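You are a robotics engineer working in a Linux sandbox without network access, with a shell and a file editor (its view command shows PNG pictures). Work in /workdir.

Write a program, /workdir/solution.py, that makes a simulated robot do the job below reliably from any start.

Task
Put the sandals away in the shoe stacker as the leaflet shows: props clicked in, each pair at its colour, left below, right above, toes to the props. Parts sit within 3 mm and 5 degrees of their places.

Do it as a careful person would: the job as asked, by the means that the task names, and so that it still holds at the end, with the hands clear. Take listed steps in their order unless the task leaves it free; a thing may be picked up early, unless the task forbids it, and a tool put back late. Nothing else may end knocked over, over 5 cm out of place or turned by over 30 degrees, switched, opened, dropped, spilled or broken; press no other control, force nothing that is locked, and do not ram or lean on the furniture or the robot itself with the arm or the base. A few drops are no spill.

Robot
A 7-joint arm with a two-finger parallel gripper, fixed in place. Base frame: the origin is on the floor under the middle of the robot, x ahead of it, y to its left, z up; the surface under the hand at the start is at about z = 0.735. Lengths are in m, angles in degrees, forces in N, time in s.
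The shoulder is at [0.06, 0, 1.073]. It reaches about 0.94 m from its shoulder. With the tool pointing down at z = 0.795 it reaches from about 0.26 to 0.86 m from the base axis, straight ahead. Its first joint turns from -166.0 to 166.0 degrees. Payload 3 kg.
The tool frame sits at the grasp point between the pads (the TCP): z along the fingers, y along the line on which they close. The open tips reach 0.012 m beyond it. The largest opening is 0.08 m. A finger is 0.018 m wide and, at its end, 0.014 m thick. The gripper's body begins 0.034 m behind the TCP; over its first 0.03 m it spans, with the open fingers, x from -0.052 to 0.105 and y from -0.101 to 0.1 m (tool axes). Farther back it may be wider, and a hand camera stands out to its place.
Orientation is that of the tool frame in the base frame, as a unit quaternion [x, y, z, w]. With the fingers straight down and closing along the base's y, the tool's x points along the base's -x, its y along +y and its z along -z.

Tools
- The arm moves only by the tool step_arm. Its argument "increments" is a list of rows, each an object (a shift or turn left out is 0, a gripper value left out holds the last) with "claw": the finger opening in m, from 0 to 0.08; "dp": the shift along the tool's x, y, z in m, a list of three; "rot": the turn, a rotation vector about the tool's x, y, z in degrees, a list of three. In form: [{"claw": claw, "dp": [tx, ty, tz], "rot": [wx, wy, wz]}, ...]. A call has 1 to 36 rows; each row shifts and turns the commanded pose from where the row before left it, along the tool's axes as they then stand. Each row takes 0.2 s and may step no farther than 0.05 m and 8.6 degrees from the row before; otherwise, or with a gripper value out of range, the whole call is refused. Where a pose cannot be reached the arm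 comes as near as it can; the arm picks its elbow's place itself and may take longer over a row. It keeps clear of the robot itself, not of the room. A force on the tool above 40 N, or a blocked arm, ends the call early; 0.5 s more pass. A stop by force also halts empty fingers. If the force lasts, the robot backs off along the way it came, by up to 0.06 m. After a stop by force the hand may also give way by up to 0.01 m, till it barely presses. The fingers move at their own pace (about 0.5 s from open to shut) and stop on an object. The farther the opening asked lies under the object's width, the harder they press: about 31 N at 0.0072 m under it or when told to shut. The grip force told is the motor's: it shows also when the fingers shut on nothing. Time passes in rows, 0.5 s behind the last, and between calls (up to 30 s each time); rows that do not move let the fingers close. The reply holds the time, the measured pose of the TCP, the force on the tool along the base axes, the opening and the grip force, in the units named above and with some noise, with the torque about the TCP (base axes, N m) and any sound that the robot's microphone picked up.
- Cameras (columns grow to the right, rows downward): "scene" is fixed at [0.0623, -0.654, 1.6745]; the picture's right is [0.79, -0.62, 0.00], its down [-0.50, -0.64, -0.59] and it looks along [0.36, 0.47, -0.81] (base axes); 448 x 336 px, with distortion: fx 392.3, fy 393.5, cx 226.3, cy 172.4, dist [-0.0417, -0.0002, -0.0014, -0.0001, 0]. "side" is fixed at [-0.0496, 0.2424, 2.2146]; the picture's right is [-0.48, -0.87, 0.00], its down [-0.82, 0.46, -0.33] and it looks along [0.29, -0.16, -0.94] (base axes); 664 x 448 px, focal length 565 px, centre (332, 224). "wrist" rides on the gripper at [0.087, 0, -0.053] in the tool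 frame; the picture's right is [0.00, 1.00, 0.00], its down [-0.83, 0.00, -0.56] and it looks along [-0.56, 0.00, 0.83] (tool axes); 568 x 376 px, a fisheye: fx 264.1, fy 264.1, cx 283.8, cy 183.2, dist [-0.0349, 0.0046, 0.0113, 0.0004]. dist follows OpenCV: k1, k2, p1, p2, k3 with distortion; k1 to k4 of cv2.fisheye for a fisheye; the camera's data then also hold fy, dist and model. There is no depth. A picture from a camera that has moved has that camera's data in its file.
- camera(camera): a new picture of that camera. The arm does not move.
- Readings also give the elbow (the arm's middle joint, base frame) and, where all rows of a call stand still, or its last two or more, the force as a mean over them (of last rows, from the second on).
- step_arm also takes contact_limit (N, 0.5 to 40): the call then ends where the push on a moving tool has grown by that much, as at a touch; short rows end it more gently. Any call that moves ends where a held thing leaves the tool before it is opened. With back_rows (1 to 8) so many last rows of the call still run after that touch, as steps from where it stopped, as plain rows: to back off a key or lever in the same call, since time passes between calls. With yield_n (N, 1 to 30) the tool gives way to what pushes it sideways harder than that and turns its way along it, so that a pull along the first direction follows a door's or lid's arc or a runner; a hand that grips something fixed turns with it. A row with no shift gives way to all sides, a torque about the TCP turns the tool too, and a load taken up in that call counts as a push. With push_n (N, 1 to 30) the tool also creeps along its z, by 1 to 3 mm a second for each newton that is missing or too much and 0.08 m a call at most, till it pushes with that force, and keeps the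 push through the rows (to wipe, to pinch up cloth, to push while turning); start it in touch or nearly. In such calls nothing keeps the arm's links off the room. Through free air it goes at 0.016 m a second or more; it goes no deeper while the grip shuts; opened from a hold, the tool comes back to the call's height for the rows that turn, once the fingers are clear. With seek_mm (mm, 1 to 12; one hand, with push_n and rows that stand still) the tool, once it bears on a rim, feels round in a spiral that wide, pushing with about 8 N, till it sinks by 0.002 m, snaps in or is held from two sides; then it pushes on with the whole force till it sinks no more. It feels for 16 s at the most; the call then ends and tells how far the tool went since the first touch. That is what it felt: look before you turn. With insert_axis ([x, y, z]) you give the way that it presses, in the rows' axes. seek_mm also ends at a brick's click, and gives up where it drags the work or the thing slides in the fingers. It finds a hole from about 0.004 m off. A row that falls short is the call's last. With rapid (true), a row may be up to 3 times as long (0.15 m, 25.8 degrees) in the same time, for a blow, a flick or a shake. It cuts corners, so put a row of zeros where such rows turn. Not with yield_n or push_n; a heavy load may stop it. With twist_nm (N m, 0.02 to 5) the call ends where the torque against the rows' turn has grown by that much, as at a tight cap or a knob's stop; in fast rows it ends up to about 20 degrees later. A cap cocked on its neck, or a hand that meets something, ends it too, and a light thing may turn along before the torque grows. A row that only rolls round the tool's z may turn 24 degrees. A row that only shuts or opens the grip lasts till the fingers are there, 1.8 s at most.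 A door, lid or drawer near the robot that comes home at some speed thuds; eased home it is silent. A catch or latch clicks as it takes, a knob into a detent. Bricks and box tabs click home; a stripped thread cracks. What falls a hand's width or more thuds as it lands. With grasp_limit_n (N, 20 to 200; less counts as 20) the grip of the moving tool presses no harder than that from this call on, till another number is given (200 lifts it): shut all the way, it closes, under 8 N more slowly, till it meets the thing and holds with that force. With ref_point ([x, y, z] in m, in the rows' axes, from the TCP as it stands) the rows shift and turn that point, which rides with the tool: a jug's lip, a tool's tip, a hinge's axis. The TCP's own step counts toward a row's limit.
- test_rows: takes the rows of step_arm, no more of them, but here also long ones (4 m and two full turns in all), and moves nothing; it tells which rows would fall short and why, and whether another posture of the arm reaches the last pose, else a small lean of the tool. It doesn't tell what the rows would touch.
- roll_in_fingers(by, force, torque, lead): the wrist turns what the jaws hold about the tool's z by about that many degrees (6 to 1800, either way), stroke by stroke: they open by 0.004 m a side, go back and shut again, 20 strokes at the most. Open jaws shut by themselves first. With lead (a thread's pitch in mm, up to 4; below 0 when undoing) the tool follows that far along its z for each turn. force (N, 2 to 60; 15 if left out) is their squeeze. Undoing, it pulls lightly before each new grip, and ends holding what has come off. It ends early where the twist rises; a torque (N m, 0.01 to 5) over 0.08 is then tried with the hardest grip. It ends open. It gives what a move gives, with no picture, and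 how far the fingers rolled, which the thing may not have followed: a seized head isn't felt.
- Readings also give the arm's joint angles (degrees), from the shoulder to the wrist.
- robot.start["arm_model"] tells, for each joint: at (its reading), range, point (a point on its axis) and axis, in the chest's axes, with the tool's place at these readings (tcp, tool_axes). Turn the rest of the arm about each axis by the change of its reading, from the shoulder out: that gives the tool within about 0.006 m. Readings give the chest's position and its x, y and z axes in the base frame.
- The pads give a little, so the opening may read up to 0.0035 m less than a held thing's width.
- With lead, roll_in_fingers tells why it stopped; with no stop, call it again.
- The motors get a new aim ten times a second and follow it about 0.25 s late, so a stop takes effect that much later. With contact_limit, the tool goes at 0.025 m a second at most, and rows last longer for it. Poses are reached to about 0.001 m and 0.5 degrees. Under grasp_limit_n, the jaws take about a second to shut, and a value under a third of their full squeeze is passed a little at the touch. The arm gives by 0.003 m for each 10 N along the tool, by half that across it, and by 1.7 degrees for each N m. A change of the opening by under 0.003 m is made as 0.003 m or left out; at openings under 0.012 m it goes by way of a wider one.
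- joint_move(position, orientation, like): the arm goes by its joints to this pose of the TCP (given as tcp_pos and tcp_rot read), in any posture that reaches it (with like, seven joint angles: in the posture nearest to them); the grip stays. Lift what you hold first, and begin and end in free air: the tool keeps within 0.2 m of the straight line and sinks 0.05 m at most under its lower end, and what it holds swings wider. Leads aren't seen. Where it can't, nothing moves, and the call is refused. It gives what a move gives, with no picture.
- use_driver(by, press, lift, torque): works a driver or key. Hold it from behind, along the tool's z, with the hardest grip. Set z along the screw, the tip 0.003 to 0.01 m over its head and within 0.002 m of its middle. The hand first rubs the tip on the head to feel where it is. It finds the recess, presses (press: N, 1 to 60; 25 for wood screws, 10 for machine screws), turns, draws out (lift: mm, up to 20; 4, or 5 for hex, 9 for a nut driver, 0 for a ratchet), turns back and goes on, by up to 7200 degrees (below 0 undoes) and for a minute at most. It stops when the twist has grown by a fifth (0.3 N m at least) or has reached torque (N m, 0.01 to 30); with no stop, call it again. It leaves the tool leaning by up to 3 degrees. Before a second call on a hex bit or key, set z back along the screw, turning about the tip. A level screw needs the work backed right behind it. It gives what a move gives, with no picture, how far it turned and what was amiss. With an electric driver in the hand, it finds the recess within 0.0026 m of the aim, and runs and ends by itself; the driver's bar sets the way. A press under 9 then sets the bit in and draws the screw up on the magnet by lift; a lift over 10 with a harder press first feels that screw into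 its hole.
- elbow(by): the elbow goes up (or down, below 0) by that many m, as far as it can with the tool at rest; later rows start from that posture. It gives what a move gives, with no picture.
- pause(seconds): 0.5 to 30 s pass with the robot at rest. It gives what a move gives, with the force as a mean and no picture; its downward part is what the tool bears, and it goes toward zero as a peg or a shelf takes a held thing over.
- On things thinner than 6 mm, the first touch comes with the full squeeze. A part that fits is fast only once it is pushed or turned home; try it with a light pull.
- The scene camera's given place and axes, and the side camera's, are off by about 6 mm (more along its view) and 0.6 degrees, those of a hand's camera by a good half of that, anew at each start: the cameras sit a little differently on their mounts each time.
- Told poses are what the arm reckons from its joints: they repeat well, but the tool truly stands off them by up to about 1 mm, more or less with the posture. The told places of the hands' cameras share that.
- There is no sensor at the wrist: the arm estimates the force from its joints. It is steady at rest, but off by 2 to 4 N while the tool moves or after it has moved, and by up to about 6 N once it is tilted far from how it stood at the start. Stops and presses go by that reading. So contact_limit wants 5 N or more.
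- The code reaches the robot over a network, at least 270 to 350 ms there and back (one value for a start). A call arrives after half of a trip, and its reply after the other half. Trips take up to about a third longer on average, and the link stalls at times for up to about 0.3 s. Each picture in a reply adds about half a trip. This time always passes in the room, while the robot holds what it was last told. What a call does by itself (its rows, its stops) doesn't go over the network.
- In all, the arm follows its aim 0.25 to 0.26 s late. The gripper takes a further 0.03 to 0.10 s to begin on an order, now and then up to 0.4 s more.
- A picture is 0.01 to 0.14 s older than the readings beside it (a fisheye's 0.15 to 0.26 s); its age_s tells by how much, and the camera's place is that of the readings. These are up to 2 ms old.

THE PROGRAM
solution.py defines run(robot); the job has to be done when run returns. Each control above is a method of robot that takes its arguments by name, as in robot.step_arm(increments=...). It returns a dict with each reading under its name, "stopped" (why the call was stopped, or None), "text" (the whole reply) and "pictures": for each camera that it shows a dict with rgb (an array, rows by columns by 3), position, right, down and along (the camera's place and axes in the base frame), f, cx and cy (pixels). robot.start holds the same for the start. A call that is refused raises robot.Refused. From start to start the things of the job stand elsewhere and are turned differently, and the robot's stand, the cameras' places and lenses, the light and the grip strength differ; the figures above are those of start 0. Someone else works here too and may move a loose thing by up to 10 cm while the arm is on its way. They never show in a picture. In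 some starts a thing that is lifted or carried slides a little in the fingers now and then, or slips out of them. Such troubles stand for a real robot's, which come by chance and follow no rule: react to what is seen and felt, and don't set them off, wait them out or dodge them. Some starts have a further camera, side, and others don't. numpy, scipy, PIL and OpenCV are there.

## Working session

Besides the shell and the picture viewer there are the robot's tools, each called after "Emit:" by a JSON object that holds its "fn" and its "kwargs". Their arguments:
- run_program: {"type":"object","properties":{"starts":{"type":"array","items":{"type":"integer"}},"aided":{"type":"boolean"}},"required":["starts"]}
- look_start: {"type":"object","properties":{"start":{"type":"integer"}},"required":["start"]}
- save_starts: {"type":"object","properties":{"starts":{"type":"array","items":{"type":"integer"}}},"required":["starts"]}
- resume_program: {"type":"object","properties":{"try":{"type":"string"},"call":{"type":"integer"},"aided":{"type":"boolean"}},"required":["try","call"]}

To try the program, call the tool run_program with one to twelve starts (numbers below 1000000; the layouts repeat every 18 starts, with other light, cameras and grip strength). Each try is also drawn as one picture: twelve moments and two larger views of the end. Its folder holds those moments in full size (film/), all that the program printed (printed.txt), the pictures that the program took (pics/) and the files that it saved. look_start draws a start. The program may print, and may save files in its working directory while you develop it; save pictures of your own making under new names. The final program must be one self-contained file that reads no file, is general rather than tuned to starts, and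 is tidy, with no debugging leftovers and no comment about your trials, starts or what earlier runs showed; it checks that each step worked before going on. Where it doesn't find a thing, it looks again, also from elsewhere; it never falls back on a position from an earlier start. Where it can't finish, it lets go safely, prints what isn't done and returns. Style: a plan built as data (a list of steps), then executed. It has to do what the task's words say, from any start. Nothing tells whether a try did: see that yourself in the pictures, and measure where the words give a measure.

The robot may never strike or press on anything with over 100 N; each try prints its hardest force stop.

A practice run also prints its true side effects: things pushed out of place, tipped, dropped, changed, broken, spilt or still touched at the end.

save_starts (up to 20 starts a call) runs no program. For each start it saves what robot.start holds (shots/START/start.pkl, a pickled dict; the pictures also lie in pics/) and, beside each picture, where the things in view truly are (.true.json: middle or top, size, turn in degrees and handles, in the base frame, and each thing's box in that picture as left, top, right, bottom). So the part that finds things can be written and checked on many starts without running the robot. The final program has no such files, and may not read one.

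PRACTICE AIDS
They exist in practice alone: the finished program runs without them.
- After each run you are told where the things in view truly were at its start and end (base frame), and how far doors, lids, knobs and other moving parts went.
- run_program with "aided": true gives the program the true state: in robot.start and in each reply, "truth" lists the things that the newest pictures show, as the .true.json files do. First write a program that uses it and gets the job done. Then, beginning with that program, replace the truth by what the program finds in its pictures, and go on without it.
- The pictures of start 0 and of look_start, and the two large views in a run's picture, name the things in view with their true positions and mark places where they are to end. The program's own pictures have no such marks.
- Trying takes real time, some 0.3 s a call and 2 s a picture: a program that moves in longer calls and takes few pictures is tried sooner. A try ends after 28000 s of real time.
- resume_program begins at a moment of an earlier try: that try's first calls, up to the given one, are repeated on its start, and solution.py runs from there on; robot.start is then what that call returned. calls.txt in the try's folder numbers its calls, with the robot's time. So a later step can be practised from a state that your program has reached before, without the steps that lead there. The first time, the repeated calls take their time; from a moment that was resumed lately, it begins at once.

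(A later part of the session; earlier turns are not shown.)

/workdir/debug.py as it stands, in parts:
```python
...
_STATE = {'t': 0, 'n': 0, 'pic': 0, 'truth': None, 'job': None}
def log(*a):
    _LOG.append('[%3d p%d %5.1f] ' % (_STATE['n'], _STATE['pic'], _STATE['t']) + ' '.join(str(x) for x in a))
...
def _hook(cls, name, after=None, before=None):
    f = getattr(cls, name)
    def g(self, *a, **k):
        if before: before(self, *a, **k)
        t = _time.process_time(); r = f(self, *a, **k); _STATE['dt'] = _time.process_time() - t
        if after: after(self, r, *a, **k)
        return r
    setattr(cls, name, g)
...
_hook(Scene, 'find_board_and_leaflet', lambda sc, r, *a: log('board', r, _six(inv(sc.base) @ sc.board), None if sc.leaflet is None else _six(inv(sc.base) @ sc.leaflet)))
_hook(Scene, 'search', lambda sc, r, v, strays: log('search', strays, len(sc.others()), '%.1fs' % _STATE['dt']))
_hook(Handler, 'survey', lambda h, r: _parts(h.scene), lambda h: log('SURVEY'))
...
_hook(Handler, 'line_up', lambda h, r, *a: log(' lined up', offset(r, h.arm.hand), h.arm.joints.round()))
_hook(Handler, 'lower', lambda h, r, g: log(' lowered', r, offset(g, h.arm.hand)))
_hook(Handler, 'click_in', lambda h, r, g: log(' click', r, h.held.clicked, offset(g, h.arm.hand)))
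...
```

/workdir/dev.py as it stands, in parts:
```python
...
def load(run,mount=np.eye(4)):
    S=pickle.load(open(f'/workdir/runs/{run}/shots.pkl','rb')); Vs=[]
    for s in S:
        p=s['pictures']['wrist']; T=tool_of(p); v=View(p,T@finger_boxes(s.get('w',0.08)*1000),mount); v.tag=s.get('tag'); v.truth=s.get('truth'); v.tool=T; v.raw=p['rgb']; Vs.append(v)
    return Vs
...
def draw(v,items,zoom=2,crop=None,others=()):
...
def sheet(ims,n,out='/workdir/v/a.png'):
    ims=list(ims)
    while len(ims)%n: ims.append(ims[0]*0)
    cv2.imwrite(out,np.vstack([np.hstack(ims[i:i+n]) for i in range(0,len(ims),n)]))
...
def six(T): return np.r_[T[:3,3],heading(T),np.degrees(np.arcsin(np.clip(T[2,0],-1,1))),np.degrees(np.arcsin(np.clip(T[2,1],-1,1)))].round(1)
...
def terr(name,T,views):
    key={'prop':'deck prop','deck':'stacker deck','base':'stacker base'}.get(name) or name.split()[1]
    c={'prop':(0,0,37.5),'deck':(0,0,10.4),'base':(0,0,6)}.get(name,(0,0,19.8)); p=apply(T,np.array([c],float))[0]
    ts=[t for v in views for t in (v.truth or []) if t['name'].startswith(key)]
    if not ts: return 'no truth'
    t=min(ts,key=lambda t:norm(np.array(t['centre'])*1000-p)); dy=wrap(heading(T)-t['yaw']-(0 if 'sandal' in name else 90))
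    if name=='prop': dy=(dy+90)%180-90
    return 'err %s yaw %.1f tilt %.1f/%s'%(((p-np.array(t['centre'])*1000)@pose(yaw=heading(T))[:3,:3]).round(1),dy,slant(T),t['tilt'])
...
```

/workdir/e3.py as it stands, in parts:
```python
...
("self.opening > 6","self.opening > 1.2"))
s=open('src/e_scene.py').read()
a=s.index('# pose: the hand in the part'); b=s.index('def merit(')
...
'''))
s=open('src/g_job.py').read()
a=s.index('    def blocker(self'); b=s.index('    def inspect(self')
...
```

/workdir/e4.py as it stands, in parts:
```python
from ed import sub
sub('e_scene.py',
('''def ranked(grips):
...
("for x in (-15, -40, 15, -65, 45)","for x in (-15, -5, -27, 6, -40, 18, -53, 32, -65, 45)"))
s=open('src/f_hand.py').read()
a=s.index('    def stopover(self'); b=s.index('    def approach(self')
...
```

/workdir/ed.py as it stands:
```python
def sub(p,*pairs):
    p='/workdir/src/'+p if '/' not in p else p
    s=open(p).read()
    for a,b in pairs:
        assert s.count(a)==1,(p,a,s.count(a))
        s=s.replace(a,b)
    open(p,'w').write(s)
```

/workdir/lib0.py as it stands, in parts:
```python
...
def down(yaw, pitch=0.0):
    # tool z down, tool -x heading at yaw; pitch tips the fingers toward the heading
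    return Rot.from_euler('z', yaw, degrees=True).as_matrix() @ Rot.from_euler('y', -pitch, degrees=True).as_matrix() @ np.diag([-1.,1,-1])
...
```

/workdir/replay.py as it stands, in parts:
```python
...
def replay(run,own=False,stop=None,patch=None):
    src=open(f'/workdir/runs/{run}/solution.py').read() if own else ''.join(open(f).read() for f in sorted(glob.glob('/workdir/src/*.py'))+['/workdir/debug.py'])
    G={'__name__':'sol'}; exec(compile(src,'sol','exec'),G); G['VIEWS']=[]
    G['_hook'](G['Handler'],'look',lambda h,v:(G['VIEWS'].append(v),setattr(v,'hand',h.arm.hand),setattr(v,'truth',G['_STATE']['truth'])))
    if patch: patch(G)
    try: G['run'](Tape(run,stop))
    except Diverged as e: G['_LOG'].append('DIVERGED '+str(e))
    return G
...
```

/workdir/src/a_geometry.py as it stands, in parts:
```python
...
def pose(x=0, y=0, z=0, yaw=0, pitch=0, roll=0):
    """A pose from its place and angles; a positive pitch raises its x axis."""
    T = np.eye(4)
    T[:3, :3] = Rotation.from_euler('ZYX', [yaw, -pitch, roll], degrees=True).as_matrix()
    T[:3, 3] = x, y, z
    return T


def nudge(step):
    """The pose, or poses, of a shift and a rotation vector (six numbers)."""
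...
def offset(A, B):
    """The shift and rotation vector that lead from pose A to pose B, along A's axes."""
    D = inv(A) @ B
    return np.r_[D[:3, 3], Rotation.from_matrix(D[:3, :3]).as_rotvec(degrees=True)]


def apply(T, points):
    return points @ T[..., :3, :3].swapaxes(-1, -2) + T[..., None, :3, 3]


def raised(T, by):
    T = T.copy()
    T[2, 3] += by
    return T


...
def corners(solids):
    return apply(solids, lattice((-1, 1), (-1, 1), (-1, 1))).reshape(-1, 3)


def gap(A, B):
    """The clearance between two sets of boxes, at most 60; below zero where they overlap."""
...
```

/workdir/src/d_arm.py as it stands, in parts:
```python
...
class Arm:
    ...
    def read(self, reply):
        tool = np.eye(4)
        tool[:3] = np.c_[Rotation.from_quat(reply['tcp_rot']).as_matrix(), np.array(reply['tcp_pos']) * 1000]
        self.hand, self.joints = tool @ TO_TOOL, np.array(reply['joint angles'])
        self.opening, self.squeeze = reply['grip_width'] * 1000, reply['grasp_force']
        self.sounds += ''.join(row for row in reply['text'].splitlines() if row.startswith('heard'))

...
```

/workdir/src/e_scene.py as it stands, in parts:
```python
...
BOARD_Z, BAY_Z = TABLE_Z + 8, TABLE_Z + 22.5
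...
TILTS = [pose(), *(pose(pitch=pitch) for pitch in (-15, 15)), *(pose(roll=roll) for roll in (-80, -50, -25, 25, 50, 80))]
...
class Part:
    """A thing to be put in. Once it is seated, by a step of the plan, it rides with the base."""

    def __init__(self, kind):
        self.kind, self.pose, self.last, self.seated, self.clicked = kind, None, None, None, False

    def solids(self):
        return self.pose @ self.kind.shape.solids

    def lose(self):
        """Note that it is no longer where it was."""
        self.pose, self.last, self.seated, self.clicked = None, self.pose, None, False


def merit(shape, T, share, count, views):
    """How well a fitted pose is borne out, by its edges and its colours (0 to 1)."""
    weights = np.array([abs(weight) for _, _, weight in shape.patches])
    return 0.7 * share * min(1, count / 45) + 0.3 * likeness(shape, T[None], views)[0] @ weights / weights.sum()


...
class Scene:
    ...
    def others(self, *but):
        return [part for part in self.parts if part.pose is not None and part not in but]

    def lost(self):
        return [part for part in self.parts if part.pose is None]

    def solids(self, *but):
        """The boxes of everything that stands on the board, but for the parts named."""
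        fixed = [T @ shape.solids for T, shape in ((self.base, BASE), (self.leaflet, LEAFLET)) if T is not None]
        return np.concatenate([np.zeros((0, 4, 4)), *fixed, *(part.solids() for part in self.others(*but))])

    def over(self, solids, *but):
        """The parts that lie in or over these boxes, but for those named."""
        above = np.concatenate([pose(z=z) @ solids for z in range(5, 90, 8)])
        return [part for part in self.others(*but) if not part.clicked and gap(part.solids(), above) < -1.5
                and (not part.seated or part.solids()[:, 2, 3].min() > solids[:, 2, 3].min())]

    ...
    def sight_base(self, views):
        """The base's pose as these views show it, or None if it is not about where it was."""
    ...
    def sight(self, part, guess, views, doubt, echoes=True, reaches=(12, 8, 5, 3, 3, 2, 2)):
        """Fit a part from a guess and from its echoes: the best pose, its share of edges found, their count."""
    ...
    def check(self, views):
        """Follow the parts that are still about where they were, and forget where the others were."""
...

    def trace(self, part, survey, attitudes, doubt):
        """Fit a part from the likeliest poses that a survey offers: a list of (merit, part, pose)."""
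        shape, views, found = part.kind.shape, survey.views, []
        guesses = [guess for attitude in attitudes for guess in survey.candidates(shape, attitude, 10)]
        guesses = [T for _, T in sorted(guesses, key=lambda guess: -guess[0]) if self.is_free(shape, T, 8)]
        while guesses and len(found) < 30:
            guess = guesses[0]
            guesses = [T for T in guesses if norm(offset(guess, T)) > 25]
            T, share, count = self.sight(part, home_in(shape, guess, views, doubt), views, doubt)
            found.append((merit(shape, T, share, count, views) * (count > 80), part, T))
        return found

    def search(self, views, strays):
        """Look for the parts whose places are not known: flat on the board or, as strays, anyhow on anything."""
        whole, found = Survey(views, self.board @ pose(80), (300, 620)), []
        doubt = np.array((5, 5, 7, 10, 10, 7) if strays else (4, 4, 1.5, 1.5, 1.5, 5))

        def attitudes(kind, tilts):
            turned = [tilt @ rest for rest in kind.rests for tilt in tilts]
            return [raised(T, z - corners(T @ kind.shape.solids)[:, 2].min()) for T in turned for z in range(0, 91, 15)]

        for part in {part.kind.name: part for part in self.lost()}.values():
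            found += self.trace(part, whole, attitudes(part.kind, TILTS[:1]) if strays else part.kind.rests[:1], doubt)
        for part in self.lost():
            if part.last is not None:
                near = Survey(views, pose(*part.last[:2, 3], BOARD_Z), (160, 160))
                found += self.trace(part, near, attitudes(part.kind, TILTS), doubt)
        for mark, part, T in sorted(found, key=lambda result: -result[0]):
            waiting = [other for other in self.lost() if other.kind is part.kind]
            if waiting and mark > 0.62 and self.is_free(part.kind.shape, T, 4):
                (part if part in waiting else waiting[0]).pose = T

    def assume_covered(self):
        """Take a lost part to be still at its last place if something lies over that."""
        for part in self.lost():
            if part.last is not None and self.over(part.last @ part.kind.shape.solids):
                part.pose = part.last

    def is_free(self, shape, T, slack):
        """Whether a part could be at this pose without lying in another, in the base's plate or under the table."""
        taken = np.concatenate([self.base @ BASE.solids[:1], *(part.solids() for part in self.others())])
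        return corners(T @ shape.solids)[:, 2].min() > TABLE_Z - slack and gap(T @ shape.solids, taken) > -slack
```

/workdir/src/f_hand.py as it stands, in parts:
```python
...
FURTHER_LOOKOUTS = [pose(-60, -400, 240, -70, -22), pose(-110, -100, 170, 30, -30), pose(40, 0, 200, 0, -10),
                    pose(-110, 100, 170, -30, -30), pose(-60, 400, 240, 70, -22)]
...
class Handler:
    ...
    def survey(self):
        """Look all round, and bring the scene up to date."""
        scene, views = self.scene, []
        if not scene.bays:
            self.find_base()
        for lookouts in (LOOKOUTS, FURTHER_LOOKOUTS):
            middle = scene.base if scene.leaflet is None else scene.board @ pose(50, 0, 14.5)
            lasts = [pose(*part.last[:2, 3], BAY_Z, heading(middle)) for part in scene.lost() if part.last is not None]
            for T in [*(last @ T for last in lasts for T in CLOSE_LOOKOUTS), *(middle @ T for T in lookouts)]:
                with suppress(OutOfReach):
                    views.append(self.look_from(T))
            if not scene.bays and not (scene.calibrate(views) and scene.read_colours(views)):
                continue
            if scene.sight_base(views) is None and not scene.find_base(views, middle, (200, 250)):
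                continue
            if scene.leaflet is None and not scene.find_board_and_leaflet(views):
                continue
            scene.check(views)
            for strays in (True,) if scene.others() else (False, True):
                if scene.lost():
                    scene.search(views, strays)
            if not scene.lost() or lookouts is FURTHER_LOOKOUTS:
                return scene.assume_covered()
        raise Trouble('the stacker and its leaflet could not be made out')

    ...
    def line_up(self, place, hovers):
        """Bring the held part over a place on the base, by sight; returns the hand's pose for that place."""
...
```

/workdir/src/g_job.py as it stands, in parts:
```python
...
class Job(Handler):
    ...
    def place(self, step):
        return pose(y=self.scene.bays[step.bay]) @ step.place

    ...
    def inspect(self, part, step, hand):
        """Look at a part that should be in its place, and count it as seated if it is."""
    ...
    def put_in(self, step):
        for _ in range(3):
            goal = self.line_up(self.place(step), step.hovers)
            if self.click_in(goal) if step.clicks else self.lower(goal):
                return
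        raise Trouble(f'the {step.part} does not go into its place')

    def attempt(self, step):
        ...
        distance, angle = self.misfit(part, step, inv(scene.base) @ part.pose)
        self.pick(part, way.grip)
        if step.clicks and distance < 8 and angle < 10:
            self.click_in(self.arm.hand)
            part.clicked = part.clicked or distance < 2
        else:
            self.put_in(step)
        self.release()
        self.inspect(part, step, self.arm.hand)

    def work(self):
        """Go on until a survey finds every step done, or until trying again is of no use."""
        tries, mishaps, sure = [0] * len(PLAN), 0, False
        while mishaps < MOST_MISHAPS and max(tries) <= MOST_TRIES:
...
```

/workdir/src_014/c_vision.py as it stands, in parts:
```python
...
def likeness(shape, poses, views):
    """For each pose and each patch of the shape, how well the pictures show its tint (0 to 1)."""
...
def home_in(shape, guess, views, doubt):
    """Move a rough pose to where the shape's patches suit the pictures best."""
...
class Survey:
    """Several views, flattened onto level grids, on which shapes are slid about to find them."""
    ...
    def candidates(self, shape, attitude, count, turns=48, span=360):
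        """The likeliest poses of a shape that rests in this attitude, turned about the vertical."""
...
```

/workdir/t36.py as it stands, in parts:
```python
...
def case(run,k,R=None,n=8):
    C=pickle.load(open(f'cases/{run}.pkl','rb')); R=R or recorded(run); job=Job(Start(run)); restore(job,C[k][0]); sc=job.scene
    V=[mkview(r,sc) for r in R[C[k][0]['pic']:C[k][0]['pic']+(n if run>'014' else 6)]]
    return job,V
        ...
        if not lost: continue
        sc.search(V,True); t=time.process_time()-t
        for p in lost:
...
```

```bash
cd /workdir; grep -B12 "INSPECT right.*False" runs/01[34]_*/log.txt | grep "INSPECT\|   load\|lowered\|sight" | sed 's/runs.//; s/.log.txt.//; s/\[ *[0-9]* p[0-9]* *[0-9.]*\]//' | cut -c1-200 | tail -48
```

```text
013_start24    load True [ 0.4 -0.5 -0.2  0.1  0.3  0.1] fits 83 first 0.62 n 92 best 0.62 err [1.4 0.5 0.6] yaw -0.4 tilt 12.8/13
013_start24    load True [ 0.5 -0.6 -0.7  0.1  0.2  0.1] fits 1 first 0.79 n 92 best 0.79 err [2.2 0.1 0.5] yaw 0.4 tilt 12.4/12
013_start24    load True [ 0.8 -0.8 -0.7  0.1  0.3  0.1] fits 1 first 0.80 n 92 best 0.80 err [1.7 0.3 0.8] yaw 0.2 tilt 13.0/13
013_start24  lowered True [-0.7 -0.3  0.   0.1  0.  -0.2]
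013_start24    sight right red sandal share 0.88 n 122 merit 0.84 moved [ 0.8  2.   0.4 -0.2  0.4 -0.1] err [2.9 0.6 0.9] yaw 0.1 tilt 12.4/13
013_start24  INSPECT right red sandal red False [ 0.8  2.   0.4 -0.2  0.4 -0.1]
013_start24    sight right red sandal share 0.90 n 104 merit 0.86 moved [ 0.5  2.1  0.6 -0.2  0.4 -0.1] err [1.8 1.3 0.7] yaw 0.1 tilt 12.5/13
013_start24  INSPECT right red sandal red False [ 0.5  2.1  0.6 -0.2  0.4 -0.1]
014_start46    load True [ 0.3  0.7  0.2 -0.2 -0.  -0.3] fits 1 first 0.90 n 80 best 0.90 err [ 1.7 -1.   0.2] yaw 1.2 tilt 13.1/13
014_start46    load True [ 0.4  0.8 -0.1 -0.5 -0.  -0.3] fits 1 first 0.87 n 80 best 0.87 err [ 1.4 -1.3 -0.4] yaw 1.2 tilt 12.9/13
014_start46  lowered True [-0.2  0.4  0.3  0.1 -0.1 -0.2]
014_start46    sight right yellow sandal share 0.76 n 117 merit 0.72 moved [-1.3  2.2 -0.1 -0.2  0.2 -1.7] err [ 0.8 -1.   0.1] yaw 0.2 tilt 12.6/13
014_start46  INSPECT right yellow sandal yellow False [-1.3  2.2 -0.1 -0.2  0.2 -1.7]
014_start46    sight right yellow sandal share 0.86 n 104 merit 0.75 moved [-1.   2.1 -0.3 -0.1  0.  -1.7] err [ 1.2 -1.   0. ] yaw 0.3 tilt 12.8/13
014_start46  INSPECT right yellow sandal yellow False [-1.   2.1 -0.3 -0.1  0.  -1.7]
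014_start46    sight right yellow sandal share 0.86 n 104 merit 0.80 moved [-0.2  0.  -0.4  0.  -0.  -0. ] err [ 1.1 -1.   0.2] yaw 0.2 tilt 12.8/13
014_start46    load True [-0.1  0.6 -1.1 -0.6  0.4  0.1] fits 1 first 0.96 n 82 best 0.96 err [ 1.2 -1.2  1.2] yaw -1.2 tilt 13.1/12
014_start46    load True [-0.5  0.8 -0.7 -0.9  0.6  0.1] fits 1 first 0.96 n 84 best 0.96 err [ 1.7 -1.8  0.4] yaw -1.2 tilt 13.3/12
014_start46  lowered True [-0.3  0.4  0.   0.2 -0.4  0. ]
014_start46    sight right yellow sandal share 0.86 n 104 merit 0.79 moved [-1.2  2.9 -0.2 -0.1 -0.   1.1] err [ 0.9 -1.3 -0.1] yaw -0.1 tilt 12.8/13
014_start46  INSPECT right yellow sandal yellow False [-1.2  2.9 -0.2 -0.1 -0.   1.1]
014_start46    sight right yellow sandal share 0.87 n 121 merit 0.79 moved [-1.7  3.   0.3  0.1  0.4  1. ] err [-0.4 -1.4 -0.1] yaw -0.1 tilt 12.4/13
014_start46  INSPECT right yellow sandal yellow False [-1.7  3.   0.3  0.1  0.4  1. ]
014_start46    sight right yellow sandal share 0.86 n 104 merit 0.80 moved [ 0.9  0.4 -0.9 -0.  -0.2  0.1] err [ 0.6 -1.2  0.4] yaw -0.1 tilt 12.7/13
014_start46    load True [ 0.4  1.6  0.1 -0.8  0.6  0. ] fits 1 first 0.97 n 84 best 0.97 err [ 0.7 -1.3  1.4] yaw 0.1 tilt 13.5/13
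014_start46    load True [ 0.5  1.8  1.  -1.4  1.1  0. ] fits 1 first 0.92 n 92 best 0.92 err [ 1.5 -1.7  0.8] yaw 0.0 tilt 13.5/12
014_start46  lowered True [-0.2  1.2 -0.3  0.  -0.3 -0. ]
014_start46    sight right yellow sandal share 0.86 n 104 merit 0.81 moved [-0.4  2.1 -0.1 -0.1  0.1  0.5] err [ 0.2 -0.5  0.3] yaw 0.4 tilt 12.7/13
014_start46  INSPECT right yellow sandal yellow False [-0.4  2.1 -0.1 -0.1  0.1  0.5]
014_start46    sight right yellow sandal share 0.87 n 121 merit 0.79 moved [-0.8  2.2  0.3  0.1  0.3  0.5] err [-0.9 -0.6  0.6] yaw 0.3 tilt 12.4/13
014_start46  INSPECT right yellow sandal yellow False [-0.8  2.2  0.3  0.1  0.3  0.5]
014_start46    sight right blue sandal share 0.97 n 104 merit 0.90 moved [-0.9  0.2  1.4  0.8  0.4  0.1] err [-1.8  0.8  1.1] yaw -0.0 tilt 2.2/0
014_start46    load True [-1.8  0.4  1.3 -1.1  0.7 -0. ] fits 1 first 0.96 n 89 best 0.96 err [ 0.1 -0.6  1.1] yaw -1.8 tilt 13.8/14
014_start46    load True [-2.1  1.1  0.9 -1.7  0.5 -0. ] fits 1 first 0.97 n 88 best 0.97 err [ 0.8 -1.9  1.4] yaw -2.0 tilt 12.6/12
014_start46  lowered True [ 0.   0.7 -0.3 -0.2  0.2  0.2]
014_start46    sight right blue sandal share 0.87 n 104 merit 0.82 moved [-1.5  1.7  0.5 -0.3  0.9  1.8] err [-1.4 -0.5  1.2] yaw -0.5 tilt 11.9/13
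014_start46  INSPECT right blue sandal blue False [-1.5  1.7  0.5 -0.3  0.9  1.8]
```

```bash
cd /workdir; cat > e5.py <<'E'
from ed import sub
sub('e_scene.py',
('''    """A thing to be put in. Once it is seated, by a step of the plan, it rides with the base."""
''','''    """A thing to be put in. Once it is seated, by a step of the plan, it rides with the base.

    last is where it was before it was lost; drift is how far off its aim it comes to lie when it is let go.
    """
'''),
('''self.clicked = kind, None, None, None, False
''','''self.clicked = kind, None, None, None, False
        self.drift = np.zeros(6)
'''))
sub('g_job.py',
("self.line_up(self.place(step), step.hovers)","self.line_up(self.place(step) @ nudge(-self.held.drift), step.hovers)"),
('''        self.inspect(part, step, self.arm.hand)
''','''        self.inspect(part, step, self.arm.hand)
        miss = offset(scene.base @ self.place(step), part.pose)
        if not part.seated and not step.clicks and norm(miss) < 6:
            part.drift = np.clip(part.drift + miss * (0.6, 0.6, 0, 0, 0, 0.6), -2.5, 2.5)
'''))
E
python3 e5.py; sed -n 60,140p src/g_job.py
```

```text
        """Look at a part that should be in its place, and count it as seated if it is."""
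        scene = self.scene
        part.pose = scene.base @ self.place(step)
        part.seated = step if part.clicked else None
        views = [self.look_from(hand @ STAND_OFF)]
        base = scene.sight_base(views)
        if base is None:
            raise Trouble('the base is not where it was')
        T, share, count = scene.sight(part, base @ self.place(step), views, (4, 4, 1.5, 2, 2, 4))
        if merit(part.kind.shape, T, share, count, views) < 0.55:
            part.lose()
            raise Trouble(f'the {step.part} is not to be seen in its place')
        if not part.clicked:
            distance, angle = self.misfit(part, step, inv(base) @ T)
            part.pose = scene.base @ inv(base) @ T
            part.seated = step if distance < 1.9 and angle < 3 and not step.clicks else None

    def put_in(self, step):
        for _ in range(3):
            goal = self.line_up(self.place(step) @ nudge(-self.held.drift), step.hovers)
            if self.click_in(goal) if step.clicks else self.lower(goal):
                return
        raise Trouble(f'the {step.part} does not go into its place')

    def attempt(self, step):
        """Do the step or, if something has to be done first, that."""
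        scene = self.scene
        target = scene.base @ self.place(step)
        parts = [part for part in scene.others() if part.kind.name == step.part and not part.seated]
        if not parts:
            raise Trouble(f'no {step.part} is to be seen')
        part = min(parts, key=lambda part: norm(part.pose[:3, 3] - target[:3, 3]))
        shun = np.concatenate([target @ part.kind.shape.solids, part.solids()])
        other = self.blocker(part, target) or self.blocker(part, part.pose)
        if other:
            return self.put_aside(other, shun=shun)
        distance, angle = self.misfit(part, step, inv(scene.base) @ part.pose)
        if distance < 4 and angle < 6 and not step.clicks:
            linkage = self.arm.linkage
            hands = [part.pose @ grip.pose for grip in part.kind.grips[:2]]
            self.inspect(part, step, min(hands, key=lambda T: linkage.twist(linkage.solve(T @ STAND_OFF))))
            if part.seated:
                return
        way = next(self.ways(part, part.pose, part.kind.grips, target), None)
        if way is None and any(self.ways(part, target, part.kind.grips)):
            return self.put_aside(part, target)
        if way is None:
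            return self.put_aside(self.obstacle(part, target, part.kind.grips), shun=shun)
        if not self.approach(part, way):
            return
        distance, angle = self.misfit(part, step, inv(scene.base) @ part.pose)
        self.pick(part, way.grip)
        if step.clicks and distance < 8 and angle < 10:
            self.click_in(self.arm.hand)
            part.clicked = part.clicked or distance < 2
        else:
            self.put_in(step)
        self.release()
        self.inspect(part, step, self.arm.hand)
        miss = offset(scene.base @ self.place(step), part.pose)
        if not part.seated and not step.clicks and norm(miss) < 6:
            part.drift = np.clip(part.drift + miss * (0.6, 0.6, 0, 0, 0, 0.6), -2.5, 2.5)

    def work(self):
        """Go on until a survey finds every step done, or until trying again is of no use."""
        tries, mishaps, sure = [0] * len(PLAN), 0, False
        while mishaps < MOST_MISHAPS and max(tries) <= MOST_TRIES:
            try:
                if not sure:
                    self.survey()
                    if not self.to_do():
                        return
                step = self.to_do()[0]
                tries[[s is step for s in PLAN].index(True)] += 1
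                self.attempt(step)
                sure = bool(self.to_do())
            except (Trouble, self.robot.Refused) as trouble:
                print(f'Looking again: {trouble}')
                mishaps, sure = mishaps + 1, False
                self.let_go()
```

```bash
cd /workdir; cat /tmp/bash_jobs.1000/4747349e587b/stdout; export OMP_NUM_THREADS=1 OPENBLAS_NUM_THREADS=1; echo 014_start36:1,2,3 014_start37:3 014_start39 014_start40 014_start50 014_start46 013_start32:1,2 014_start48 012_start8 | tr ' ' '\n' | timeout 570 xargs -P2 -n1 python3 t36.py 2>&1 | cut -c1-210
```

```text
014_start40 7 [241 p65 553.4] END cpu 182
014_start39 8 [454 p108 1030.0] END cpu 242
014_start46 9 [679 p155 1399.8] END cpu 274
014_start50 12 [661 p166 1445.1] END cpu 435
013_start32 6 [321 p76 675.1] END cpu 125
014_start41 8 [516 p120 1006.6] END cpu 155
014_start48 10 [505 p131 1087.4] END cpu 212
012_start8 5 [428 p91 800.5] END cpu 101
014_start38 8 [542 p121 1070.6] END cpu 169
014_start53 5 [424 p96 821.7] END cpu 101
014_start44 10 [484 p136 1055.0] END cpu 203
014_start36 1 prop [-15, -104, 8, 94, 89, 0] m 0.86 err [-0.9  1.1  0.6] yaw -0.0 tilt 90.6/90 33s  way ('7.7', [7, 0, 60, 0, -68, 0]) 1s
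014_start37 3 deck [-160, 2, -14, -91, 0, 1] m 0.98 err [-1.5 -0.8  0.9] yaw -0.2 tilt 1.2/0 42s  way ('6.0', [-108, 2, 26, -90, 11, 0]) 1s
014_start36 2 prop MISSING 31s
014_start39 1 prop [-50, -71, -1, -47, 0, 0] m 0.85 err [-0.3 -0.7  0.6] yaw 0.5 tilt 0.1/0 33s  way ('0.0', [0, 0, 52, 0, 0, 0]) 0s
014_start36 3 prop MISSING 32s
014_start39 2 left yell [-195, 350, -16, -119, -1, -4] m 0.84 err [-0.  -0.8 -1.5] yaw -0.2 tilt 3.8/0 21s  way ('4.2', [36, 0, 31, 90, 0, 0]) 0s
014_start39 3 left yell [-56, 74, -1, 84, 0, 0] m 0.82 err [-0.7  0.9 -0.1] yaw -0.1 tilt 0.5/0 24s  way ('4.2', [36, 0, 31, 90, 0, 0]) 0s
014_start40 1 prop [71, 167, 30, -172, 0, 90] m 0.81 err [-0.9  0.6  0.4] yaw -6.7 tilt 89.8/90 34s  way ('6.4', [0, -23, 56, 90, 45, 0]) 0s
014_start40 2 prop MISSING 33s
014_start39 4 deck [-72, 3, 24, -43, -6, -1] m 0.96 err [-0.8 -1.3 -0.1] yaw 0.3 tilt 5.7/6 70s  way ('0.3', [-15, 0, 15, 180, -12, 0]) 0s
014_start39 4 left yellow sandal MISSING 70s
014_start40 3 prop [-1, 303, -6, 16, 90, 0] m 0.83 err [ 0.8 -0.8  0.5] yaw 0.1 tilt 90.2/90 35s  way None 1s
014_start50 1 left blue [-174, 273, -14, 92, 0, 6] m 0.89 err [-0.7 -1.2  0.1] yaw -0.3 tilt 6.4/0 19s  way ('4.2', [36, 0, 31, 90, 0, 0]) 0s
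014_start39 5 deck [-169, 140, -14, -86, 0, 1] m 0.98 err [ 0.8 -1.1  0.8] yaw -0.5 tilt 0.7/0 40s  way ('2.1', [-27, 0, 13, 180, 0, 0]) 0s
014_start50 2 deck [-180, 42, -14, -90, 0, 0] m 0.97 err [0.  0.3 1. ] yaw 0.2 tilt 0.3/0 41s  way ('5.9', [-108, 0, 22, 90, 0, 0]) 1s
014_start39 6 deck [1, -1, 47, 1, 10, 0] m 0.93 err [-0.9 -1.1  0.9] yaw -0.5 tilt 10.4/10 57s  way ('0.2', [-15, 0, 15, 0, -12, 0]) 0s
014_start39 6 left yellow sandal MISSING 57s
014_start39 7 left yellow sandal MISSING 20s
014_start50 3 deck [-99, 22, 27, -52, 0, 0] m 0.93 err [ 0.3 -0.3  0.9] yaw -0.3 tilt 0.5/0 46s  way ('0.0', [-15, 0, 13, 0, 0, 0]) 0s
014_start46 1 prop [-144, -143, -6, -12, 88, 0] m 0.77 err [ 0.4 -1.2 -0.2] yaw 0.5 tilt 91.4/90 33s  way ('9.9', [8, 0, 44, 0, -79, 0]) 1s
014_start46 2 prop [-173, -176, -15, 59, 0, 0] m 0.80 err [-0.3 -0.6 -0. ] yaw 0.3 tilt 0.4/0 30s  way ('0.2', [0, 0, 52, 0, 0, 0]) 0s
014_start50 4 deck [-53, 9, 32, -29, 5, 3] m 0.94 err [ 0.1 -0.5  0.6] yaw -0.3 tilt 5.5/5 64s  way ('0.0', [-15, 0, 13, 0, 0, 0]) 0s
014_start50 4 left yellow sandal MISSING 64s
014_start46 3 left yell [-180, 331, -15, -91, -1, -3] m 0.85 err [ 1.2  0.6 -0.6] yaw 0.6 tilt 3.4/0 10s  way ('4.2', [36, 0, 31, 90, 0, 0]) 0s
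014_start46 4 left red  [51, -380, -15, 78, 0, 0] m 0.89 err [-1.5 -0.4 -0.5] yaw 0.4 tilt 0.1/0 22s  way ('0.1', [-21, 2, 14, 0, 0, 0]) 0s
014_start46 5 left red  [54, -381, -16, 77, 0, -1] m 0.89 err [-0.3 -0.3 -0.8] yaw 0.5 tilt 1.0/0 22s  way ('3.1', [-21, 2, 14, 0, 0, 0]) 0s
014_start50 5 deck [-52, 9, 32, -29, 5, 3] m 0.93 err [0.8 0.2 0.7] yaw -0.3 tilt 5.5/5 62s  way ('0.0', [-15, 0, 13, 0, 0, 0]) 0s
014_start50 5 left yellow sandal MISSING 62s
014_start50 6 deck [0, -212, -15, 0, 0, 0] m 0.93 err [ 0.2 -0.9  0.5] yaw -0.1 tilt 0.2/0 39s  way ('0.8', [-15, 0, 15, 180, -12, 0]) 0s
014_start46 6 deck [-54, 2, 35, -33, -10, 35] m 0.91 err [ 0.6 -0.2  0.7] yaw -0.1 tilt 37.0/37 58s  way ('4.5', [-65, 0, 15, 0, 12, 0]) 0s
014_start46 6 left yellow sandal MISSING 58s
014_start50 7 deck MISSING 36s
014_start46 7 deck [2, 112, 50, 1, 13, 10] m 0.91 err [ 0.5 -1.3  0.6] yaw 0.2 tilt 16.7/16 55s  way ('0.2', [-15, 0, 15, 0, -12, 0]) 0s
014_start46 7 left red sandal MISSING 55s
```

```bash
cd /workdir; cat > t37.py <<'E'
from t36 import *
run,k=sys.argv[1],int(sys.argv[2]); C=pickle.load(open(f'cases/{run}.pkl','rb'))
job,V=case(run,k); sc=job.scene; sc.sight_base(V); sc.check(V); p=sc.lost()[0]; i=sc.parts.index(p)
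print('last',six(inv(sc.base)@p.last))
for kk in range(k,len(C)):
    if len(C[kk])>1 and C[kk][1]['parts'][i][0] is not None: T=C[kk][1]['parts'][i][0]; print('from survey',kk); break
print('ref',six(inv(sc.base)@T),terr(p.kind.name,T,V))
doubt=np.array((5,5,7,10,10,7)); T2,sh,n=sc.sight(p,T,V,doubt); print('refit',offset(T,T2),sh,n,merit(p.kind.shape,T2,sh,n,V),likeness(p.kind.shape,T2[None],V))
near=Survey(V,pose(*p.last[:2,3],BOARD_Z),(160,160)); kind=p.kind
att=[raised(A,z-corners(A@kind.shape.solids)[:,2].min()) for A in [t@r for r in kind.rests for t in TILTS] for z in range(0,91,15)]
G=sorted([g for a in att for g in near.candidates(kind.shape,a,10)],key=lambda g:-g[0]); G=[g for g in G if sc.is_free(kind.shape,g[1],8)]
print(len(G),[round(float(g[0]),2) for g in G[:5]])
c=lambda A: apply(A,kind.shape.solids[:,:3,3].mean(0)[None])[0]
k=0
for r,(m,g) in enumerate(G):
    a=min(norm(offset(T@t,g)[3:]) for t in kind.twins)
    if r<5 or norm(c(g)-c(T))<25 and a<40 and k<6:
        k+=r>=5; H=home_in(kind.shape,g,V,doubt); F,sh,n=sc.sight(p,H,V,doubt)
        print(r,'%.2f'%m,six(inv(sc.base)@g),'off %.0f %.0f'%(norm(c(g)-c(T)),a),'-> %.0f %.0f'%(norm(c(H)-c(T)),min(norm(offset(T@t,H)[3:]) for t in kind.twins)),'-> %.0f %.0f'%(norm(c(F)-c(T)),min(norm(offset(T@t,F)[3:]) for t in kind.twins)),'m %.2f'%merit(kind.shape,F,sh,n,V))
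ims=[draw(v,[(kind.shape,T2)],3,np.array([50,40]),sc.solids(p)) for v in V]
sheet(ims,4,sys.argv[3])
E
export OMP_NUM_THREADS=1; python3 t37.py 014_start40 2 v/a.png > v/a.txt 2>&1 & python3 t37.py 014_start50 7 v/b.png; wait; cat v/a.txt
```

```text
last [-15.6 -70.6 113.7 -11.6  10.7  -0. ]
last [ 13.6 253.8  64.8 -83.8   0.   62.4]
from survey 2
ref [  4.  289.   12.8  11.5  55.3  34.7] err [-0.3 -0.4  1.3] yaw 0.5 tilt 90.4/90
refit [ 0.13  0.15  0.03  0.19 -0.22 -0.12] 0.8035766763477913 890 0.7955942479861352 [[0.93 0.46]]
1666 [1.37, 1.36, 1.36, 1.36, 1.35]
0 1.37 [-20.2 315.5  95.7  37.4  10.   80. ] off 85 52 -> 87 52 -> 84 56 m 0.36
1 1.36 [-37.3 259.5 -12.8  97.4 -15.    0. ] off 21 99 -> 25 103 -> 31 104 m 0.48
2 1.36 [-37.3 259.5 -12.8 -82.6  15.    0. ] off 21 99 -> 24 103 -> 31 103 m 0.48
3 1.36 [ -70.4  262.1   65.7 -142.6   10.   -80. ] off 55 158 -> 50 159 -> 52 151 m 0.36
4 1.35 [-34.4 273.7  17.2 127.4 -15.    0. ] off 49 85 -> 40 80 -> 35 74 m 0.39
128 1.24 [  0.  280.3  31.7  14.9  40.   50. ] off 23 16 -> 16 25 -> 6 14 m 0.65
131 1.24 [  5.5 283.7   6.7   7.4  65.   25. ] off 6 10 -> 2 8 -> 0 0 m 0.80
143 1.24 [  3.  283.9  16.7   7.4  40.   50. ] off 5 16 -> 5 5 -> 0 0 m 0.80
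325 1.14 [  3.3 268.    7.5  -0.1  75.    0. ] off 14 38 -> 17 35 -> 0 0 m 0.80
363 1.12 [  5.1 275.6   7.8   7.4  90.    0. ] off 11 35 -> 16 33 -> 0 0 m 0.80
389 1.11 [ -3.1 276.   21.7  -0.1  65.   25. ] off 13 15 -> 4 7 -> 0 0 m 0.80Traceback (most recent call last):
  File "/workdir/t37.py", line 7, in <module>
    print('ref',six(inv(sc.base)@T),terr(p.kind.name,T,V))
                                 ^
NameError: name 'T' is not defined
```

View /workdir/v/a.png

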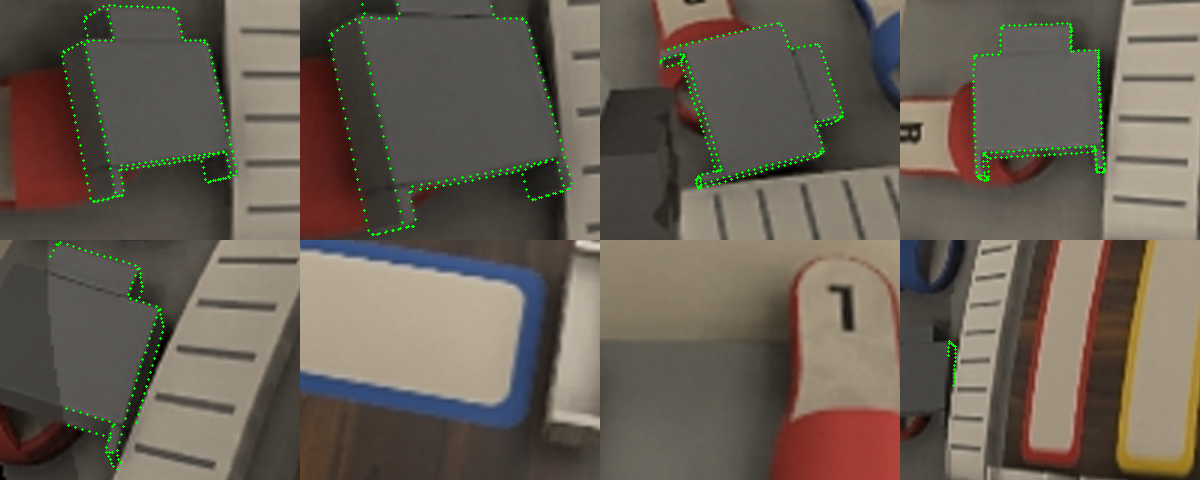

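```bash
cd /workdir; cat > e6.py <<'E'
from ed import sub
s=open('src/e_scene.py').read()
a=s.index('    def trace(self'); b=s.index('    def is_free(self')
s=s[:a]+'''    def trace(self, part, survey, attitudes, doubt):
        """Fit a part from the poses that a survey offers, the likeliest first; yields each merit and pose."""
        shape, views = part.kind.shape, survey.views
        guesses = [guess for attitude in attitudes for guess in survey.candidates(shape, attitude, 10)]
        tried = np.zeros((1, *shape.patches[0][0].shape))
        for _, guess in sorted(guesses, key=lambda guess: -guess[0]):
            points = apply(guess, shape.patches[0][0])
            if norm(tried - points, axis=2).mean(1).min() > 12 and self.is_free(shape, guess, 8):
                tried = np.concatenate([tried, [points]])
                T, share, count = self.sight(part, home_in(shape, guess, views, doubt), views, doubt)
                yield merit(shape, T, share, count, views) * (count > 80 and self.is_free(shape, T, 4)), T

    def search_board(self, views):
        """Look for the parts whose places are not known, flat on the board."""
        survey, doubt = Survey(views, self.board @ pose(80), (300, 620)), np.array((4, 4, 1.5, 1.5, 1.5, 5))
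        found = [(mark, T, part.kind) for part in {part.kind.name: part for part in self.lost()}.values()
                 for mark, T in self.trace(part, survey, part.kind.rests[:1], doubt)]
        for mark, T, kind in sorted(found, key=lambda result: -result[0]):
            waiting = [part for part in self.lost() if part.kind is kind]
            if waiting and mark > 0.62 and self.is_free(kind.shape, T, 4):
                waiting[0].pose = T

    def search_stray(self, part, views):
        """Look for a part that may lie anyhow on anything, first near its last place."""
        kind, doubt = part.kind, np.array((5, 5, 7, 10, 10, 7))
        attitudes = [raised(T, z - corners(T @ kind.shape.solids)[:, 2].min())
                     for T in (tilt @ rest for rest in kind.rests for tilt in TILTS) for z in range(0, 91, 15)]
        areas = [] if part.last is None else [(pose(*part.last[:2, 3], BOARD_Z), (160, 160))]
        best, least = None, 0.64
        for area in [*areas, (self.board @ pose(80), (300, 620))]:
            for count, (mark, T) in enumerate(islice(self.trace(part, Survey(views, *area), attitudes, doubt), 160)):
                if mark > least:
                    best, least = T, mark
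                if least > 0.74 and count > 15:
                    return self.identify(best, views, part)
        if best is not None:
            self.identify(best, views, part)

    def identify(self, T, views, likeliest):
        """Give a pose at which something was found to the lost part that suits it best."""
        def suits(part):
            seen = self.sight(part, T, views, (2, 2, 2, 2, 2, 2), False)
            return merit(part.kind.shape, *seen, views) + 0.01 * (part is likeliest)

        max(self.lost(), key=suits).pose = T

    def search(self, views):
        """Look for the lost parts, from the top down. One whose last place is covered is taken to be still there."""
        if not self.others():
            self.search_board(views)
        for part in sorted(self.lost(), key=lambda part: 0 if part.last is None else -part.last[2, 3]):
            if part.pose is None and part.last is not None and self.over(part.last @ part.kind.shape.solids):
                part.pose = part.last
            if part.pose is None:
                self.search_stray(part, views)

'''+s[b:]
open('src/e_scene.py','w').write(s)
sub('f_hand.py',
('''            for strays in (True,) if scene.others() else (False, True):
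                if scene.lost():
                    scene.search(views, strays)
            if not scene.lost() or lookouts is FURTHER_LOOKOUTS:
                return scene.assume_covered()
''','''            scene.search(views)
            if not scene.lost() or lookouts is FURTHER_LOOKOUTS:
                return
'''))
sub('/workdir/t36.py',("sc.search(V,True)","sc.search(V)"))
sub('/workdir/debug.py',("_hook(Scene, 'search', lambda sc, r, v, strays: log('search', strays, len(sc.others()), '%.1fs' % _STATE['dt']))","_hook(Scene, 'search', lambda sc, r, v: log('search', len(sc.others()), '%.1fs' % _STATE['dt']))"),
("_hook(Handler, 'lower'","_hook(Job, 'obstacle', lambda j, r, p, *a: log('obstacle to', p.kind.name, ':', r.kind.name, bool(r.seated), '%.1fs' % _STATE['dt']))\n_hook(Handler, 'lower'"))
E
python3 e6.py; export OMP_NUM_THREADS=1 OPENBLAS_NUM_THREADS=1; echo 014_start50:7 014_start36:2 014_start40:2 013_start32:1,2 012_start8 014_start48 014_start46:6,7 | tr ' ' '\n' | timeout 570 xargs -P2 -n1 python3 t36.py 2>&1 | cut -c1-210
```

```text
014_start36 2 prop [-246, -22, 90, -95, 43, 47] m 0.70 err [ 267.3 -128.8   86.7] yaw -41.0 tilt 87.5/90 88s  way ('3.8', [0, 0, 52, 0, 0, 0]) 0s
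014_start40 2 prop [4, 289, 13, 12, 55, 35] m 0.80 err [-0.3 -0.3  1.3] yaw 0.6 tilt 90.5/90 25s  way None 0s
013_start32 1 deck [5, 172, -5, -1, 0, -16] m 0.89 err [-0.  -0.6  0.7] yaw 0.1 tilt 15.7/16 12s  way ('6.0', [-108, -2, 26, 90, 11, 0]) 1s
014_start50 7 deck MISSING 134s
014_start48 1 left yell [-7, 16, -1, -5, 0, 1] m 0.81 err [ 0.4 -0.2  0.8] yaw 0.2 tilt 0.8/0 8s  way ('1.5', [-21, 2, 14, 0, 0, 0]) 0s
014_start48 2 left yell [-2, 0, 0, -1, 1, 0] m 0.83 err [-0.1  0.1  1.5] yaw -0.0 tilt 0.6/0 8s  way ('0.0', [-21, 2, 14, 0, 0, 0]) 0s
014_start48 3 left yell [-1, 0, 0, 0, 0, 0] m 0.83 err [ 0.1 -0.3  1.2] yaw 0.3 tilt 0.6/0 8s  way ('0.0', [-21, 2, 14, 0, 0, 0]) 0s
014_start48 5 deck [-64, 12, 23, 110, 3, 8] m 0.93 err [-0.7  0.1  0.7] yaw 0.4 tilt 8.2/9 15s  way ('0.0', [-15, 0, 13, 0, 0, 0]) 0s
014_start48 6 deck [4, -1, 49, -3, 13, -10] m 0.92 err [ 0.1 -0.8  0.9] yaw -0.2 tilt 16.1/17 15s  way ('0.1', [-15, 0, 13, 0, 0, 0]) 0s
014_start48 6 left yell [-1, 0, -1, 0, 0, 0] m 0.44 err [ 0.3 -0.5  0.8] yaw 0.3 tilt 0.4/0 15s UNDER deck way None 1s
014_start48 7 left yell [1, 0, 45, 0, 0, 0] m 0.14 err [ 2.1  0.  46.9] yaw 0.8 tilt 0.2/0 3s UNDER deck way ('4.2', [36, 0, 14, 0, 0, 0]) 0s
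014_start48 8 left yell [1, 0, 45, 0, 0, 0] m 0.14 err [ 2.1  0.  46.9] yaw 0.8 tilt 0.2/0 3s UNDER deck way ('4.2', [36, 0, 14, 0, 0, 0]) 0s
014_start48 9 left yell [1, 0, 45, 0, 0, 0] m 0.14 err [ 2.1  0.  46.9] yaw 0.8 tilt 0.2/0 3s UNDER deck way ('4.2', [36, 0, 14, 0, 0, 0]) 0s
014_start46 6 deck [-54, 2, 35, -33, -10, 35] m 0.91 err [ 0.6 -0.2  0.7] yaw -0.1 tilt 37.0/37 15s  way ('4.5', [-65, 0, 15, 0, 12, 0]) 0s
014_start46 6 left yell [0, 1, 0, 0, 0, 0] m 0.60 err [ 0.2 -0.6  0.5] yaw -0.5 tilt 0.4/0 15s UNDER deck way None 1s
014_start46 7 deck [2, 112, 50, 1, 13, 10] m 0.91 err [ 0.5 -1.3  0.6] yaw 0.2 tilt 16.7/16 15s  way ('0.2', [-15, 0, 15, 0, -12, 0]) 0s
014_start46 7 left red  [0, 100, 0, -1, 0, 0] m 0.70 err [-0.1 -1.1  0.6] yaw 0.0 tilt 0.1/0 15s UNDER deck way None 1s
012_start8 2 deck MISSING 111s
```

```bash
cd /workdir; cat > t38.py <<'E'
from t36 import *
run,k=sys.argv[1],int(sys.argv[2])
job,V=case(run,k); sc=job.scene; sc.sight_base(V); sc.check(V); p=sc.lost()[0]; kind=p.kind
ts=[t for v in V for t in v.truth if t['name']=='stacker deck' and min(norm(np.array(t['centre'])*1000-apply(o.pose,np.array([[0,0,10.]]))[0]) for o in sc.others())>10]
t=ts[0]; print(t['centre'],t['yaw'],t['tilt'],t['foot_top_z'],[q.kind.name for q in sc.lost()],six(inv(sc.base)@p.last))
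doubt=np.array((5,5,7,10,10,7)); F=[]
for a in range(0,360,30):
  for dy in (0,180):
    T=pose(*np.array(t['centre'])*1000,t['yaw']+90+dy)@nudge([0,0,0,t['tilt']*np.cos(np.radians(a)),t['tilt']*np.sin(np.radians(a)),0])@pose(z=-10.4)
    T2,sh,n=sc.sight(p,T,V,doubt); F.append((merit(kind.shape,T2,sh,n,V),sh,n,T2))
m,sh,n,T=max(F,key=lambda f:f[0]); print('ref',six(inv(sc.base)@T),m,sh,n,terr('deck',T,V),likeness(kind.shape,T[None],V),'free',sc.is_free(kind.shape,T,4),[(o.kind.name,round(gap(o.solids(),T@kind.shape.solids),1)) for o in sc.others() if gap(o.solids(),T@kind.shape.solids)<5])
pickle.dump(T,open(f'cases/{run}_{k}.ref','wb'))
near=Survey(V,pose(*p.last[:2,3],BOARD_Z),(160,160))
att=[raised(A,z-corners(A@kind.shape.solids)[:,2].min()) for A in [t@r for r in kind.rests for t in TILTS] for z in range(0,91,15)]
G=sorted([g for a in att for g in near.candidates(kind.shape,a,10)],key=lambda g:-g[0]); print(len(G),[round(float(g[0]),2) for g in G[:5]])
print([(r,round(float(m),2),sc.is_free(kind.shape,g,8),offset(T,g).round().tolist()) for r,(m,g) in enumerate(G) if norm(offset(T,g))<45][:5])
sheet([draw(v,[(kind.shape,T)],2,np.array([90,70]),sc.solids(p)) for v in V[:8]],4,sys.argv[3])
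E
export OMP_NUM_THREADS=1; python3 t38.py 012_start8 2 v/a.png > v/a.txt 2>&1 & python3 t38.py 014_start50 7 v/b.png; wait; cat v/a.txt; python3 -c "
import cv2,numpy as np
cv2.imwrite('v/c.png',np.vstack([cv2.imread('v/a.png'),cv2.imread('v/b.png')]))"
```

```text
[0.395, 0.451, 0.785] -45.0 47 [0.757, 0.814] ['deck'] [-15.6 -70.6 113.7 -11.6  10.7  -0. ]
ref [-48.  -63.5  24.2   0.9  -0.1 -46.9] 0.5882451462970382 0.6438467697576217 1507 err [ 0.8 -4.   4.2] yaw 0.6 tilt 46.9/47 [[0.46 0.06 1.   0.59]] free True [('left blue sandal', np.float64(4.9))]
630 [2.39, 2.19, 2.07, 2.01, 1.97]
[]
[0.361, 0.648, 0.772] -44.0 50 [0.743, 0.801] ['deck'] [  2.8 156.5 114.2  -0.2   9.4  -0.2]
ref [ 16.7 150.8   9.8   2.5  -0.6 -49.1] 0.6615833206363968 0.7414726411617635 777 err [-0.2 -1.   1.9] yaw 1.6 tilt 49.1/50 [[0.32 0.22 0.98 0.79]] free True [('prop', np.float64(-0.3))]
630 [0.97, 0.95, 0.91, 0.9, 0.9]
[(3, 0.9, np.False_, [3.0, -2.0, -6.0, -1.0, 1.0, -2.0]), (7, 0.88, np.True_, [-39.0, 1.0, -3.0, -1.0, 1.0, -2.0]), (50, 0.77, np.True_, [-40.0, -18.0, -1.0, -1.0, 1.0, -2.0]), (73, 0.76, np.True_, [0.0, -0.0, 4.0, 24.0, 1.0, -2.0]), (352, 0.66, np.False_, [-0.0, -15.0, 2.0, -1.0, 1.0, -2.0])]
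```

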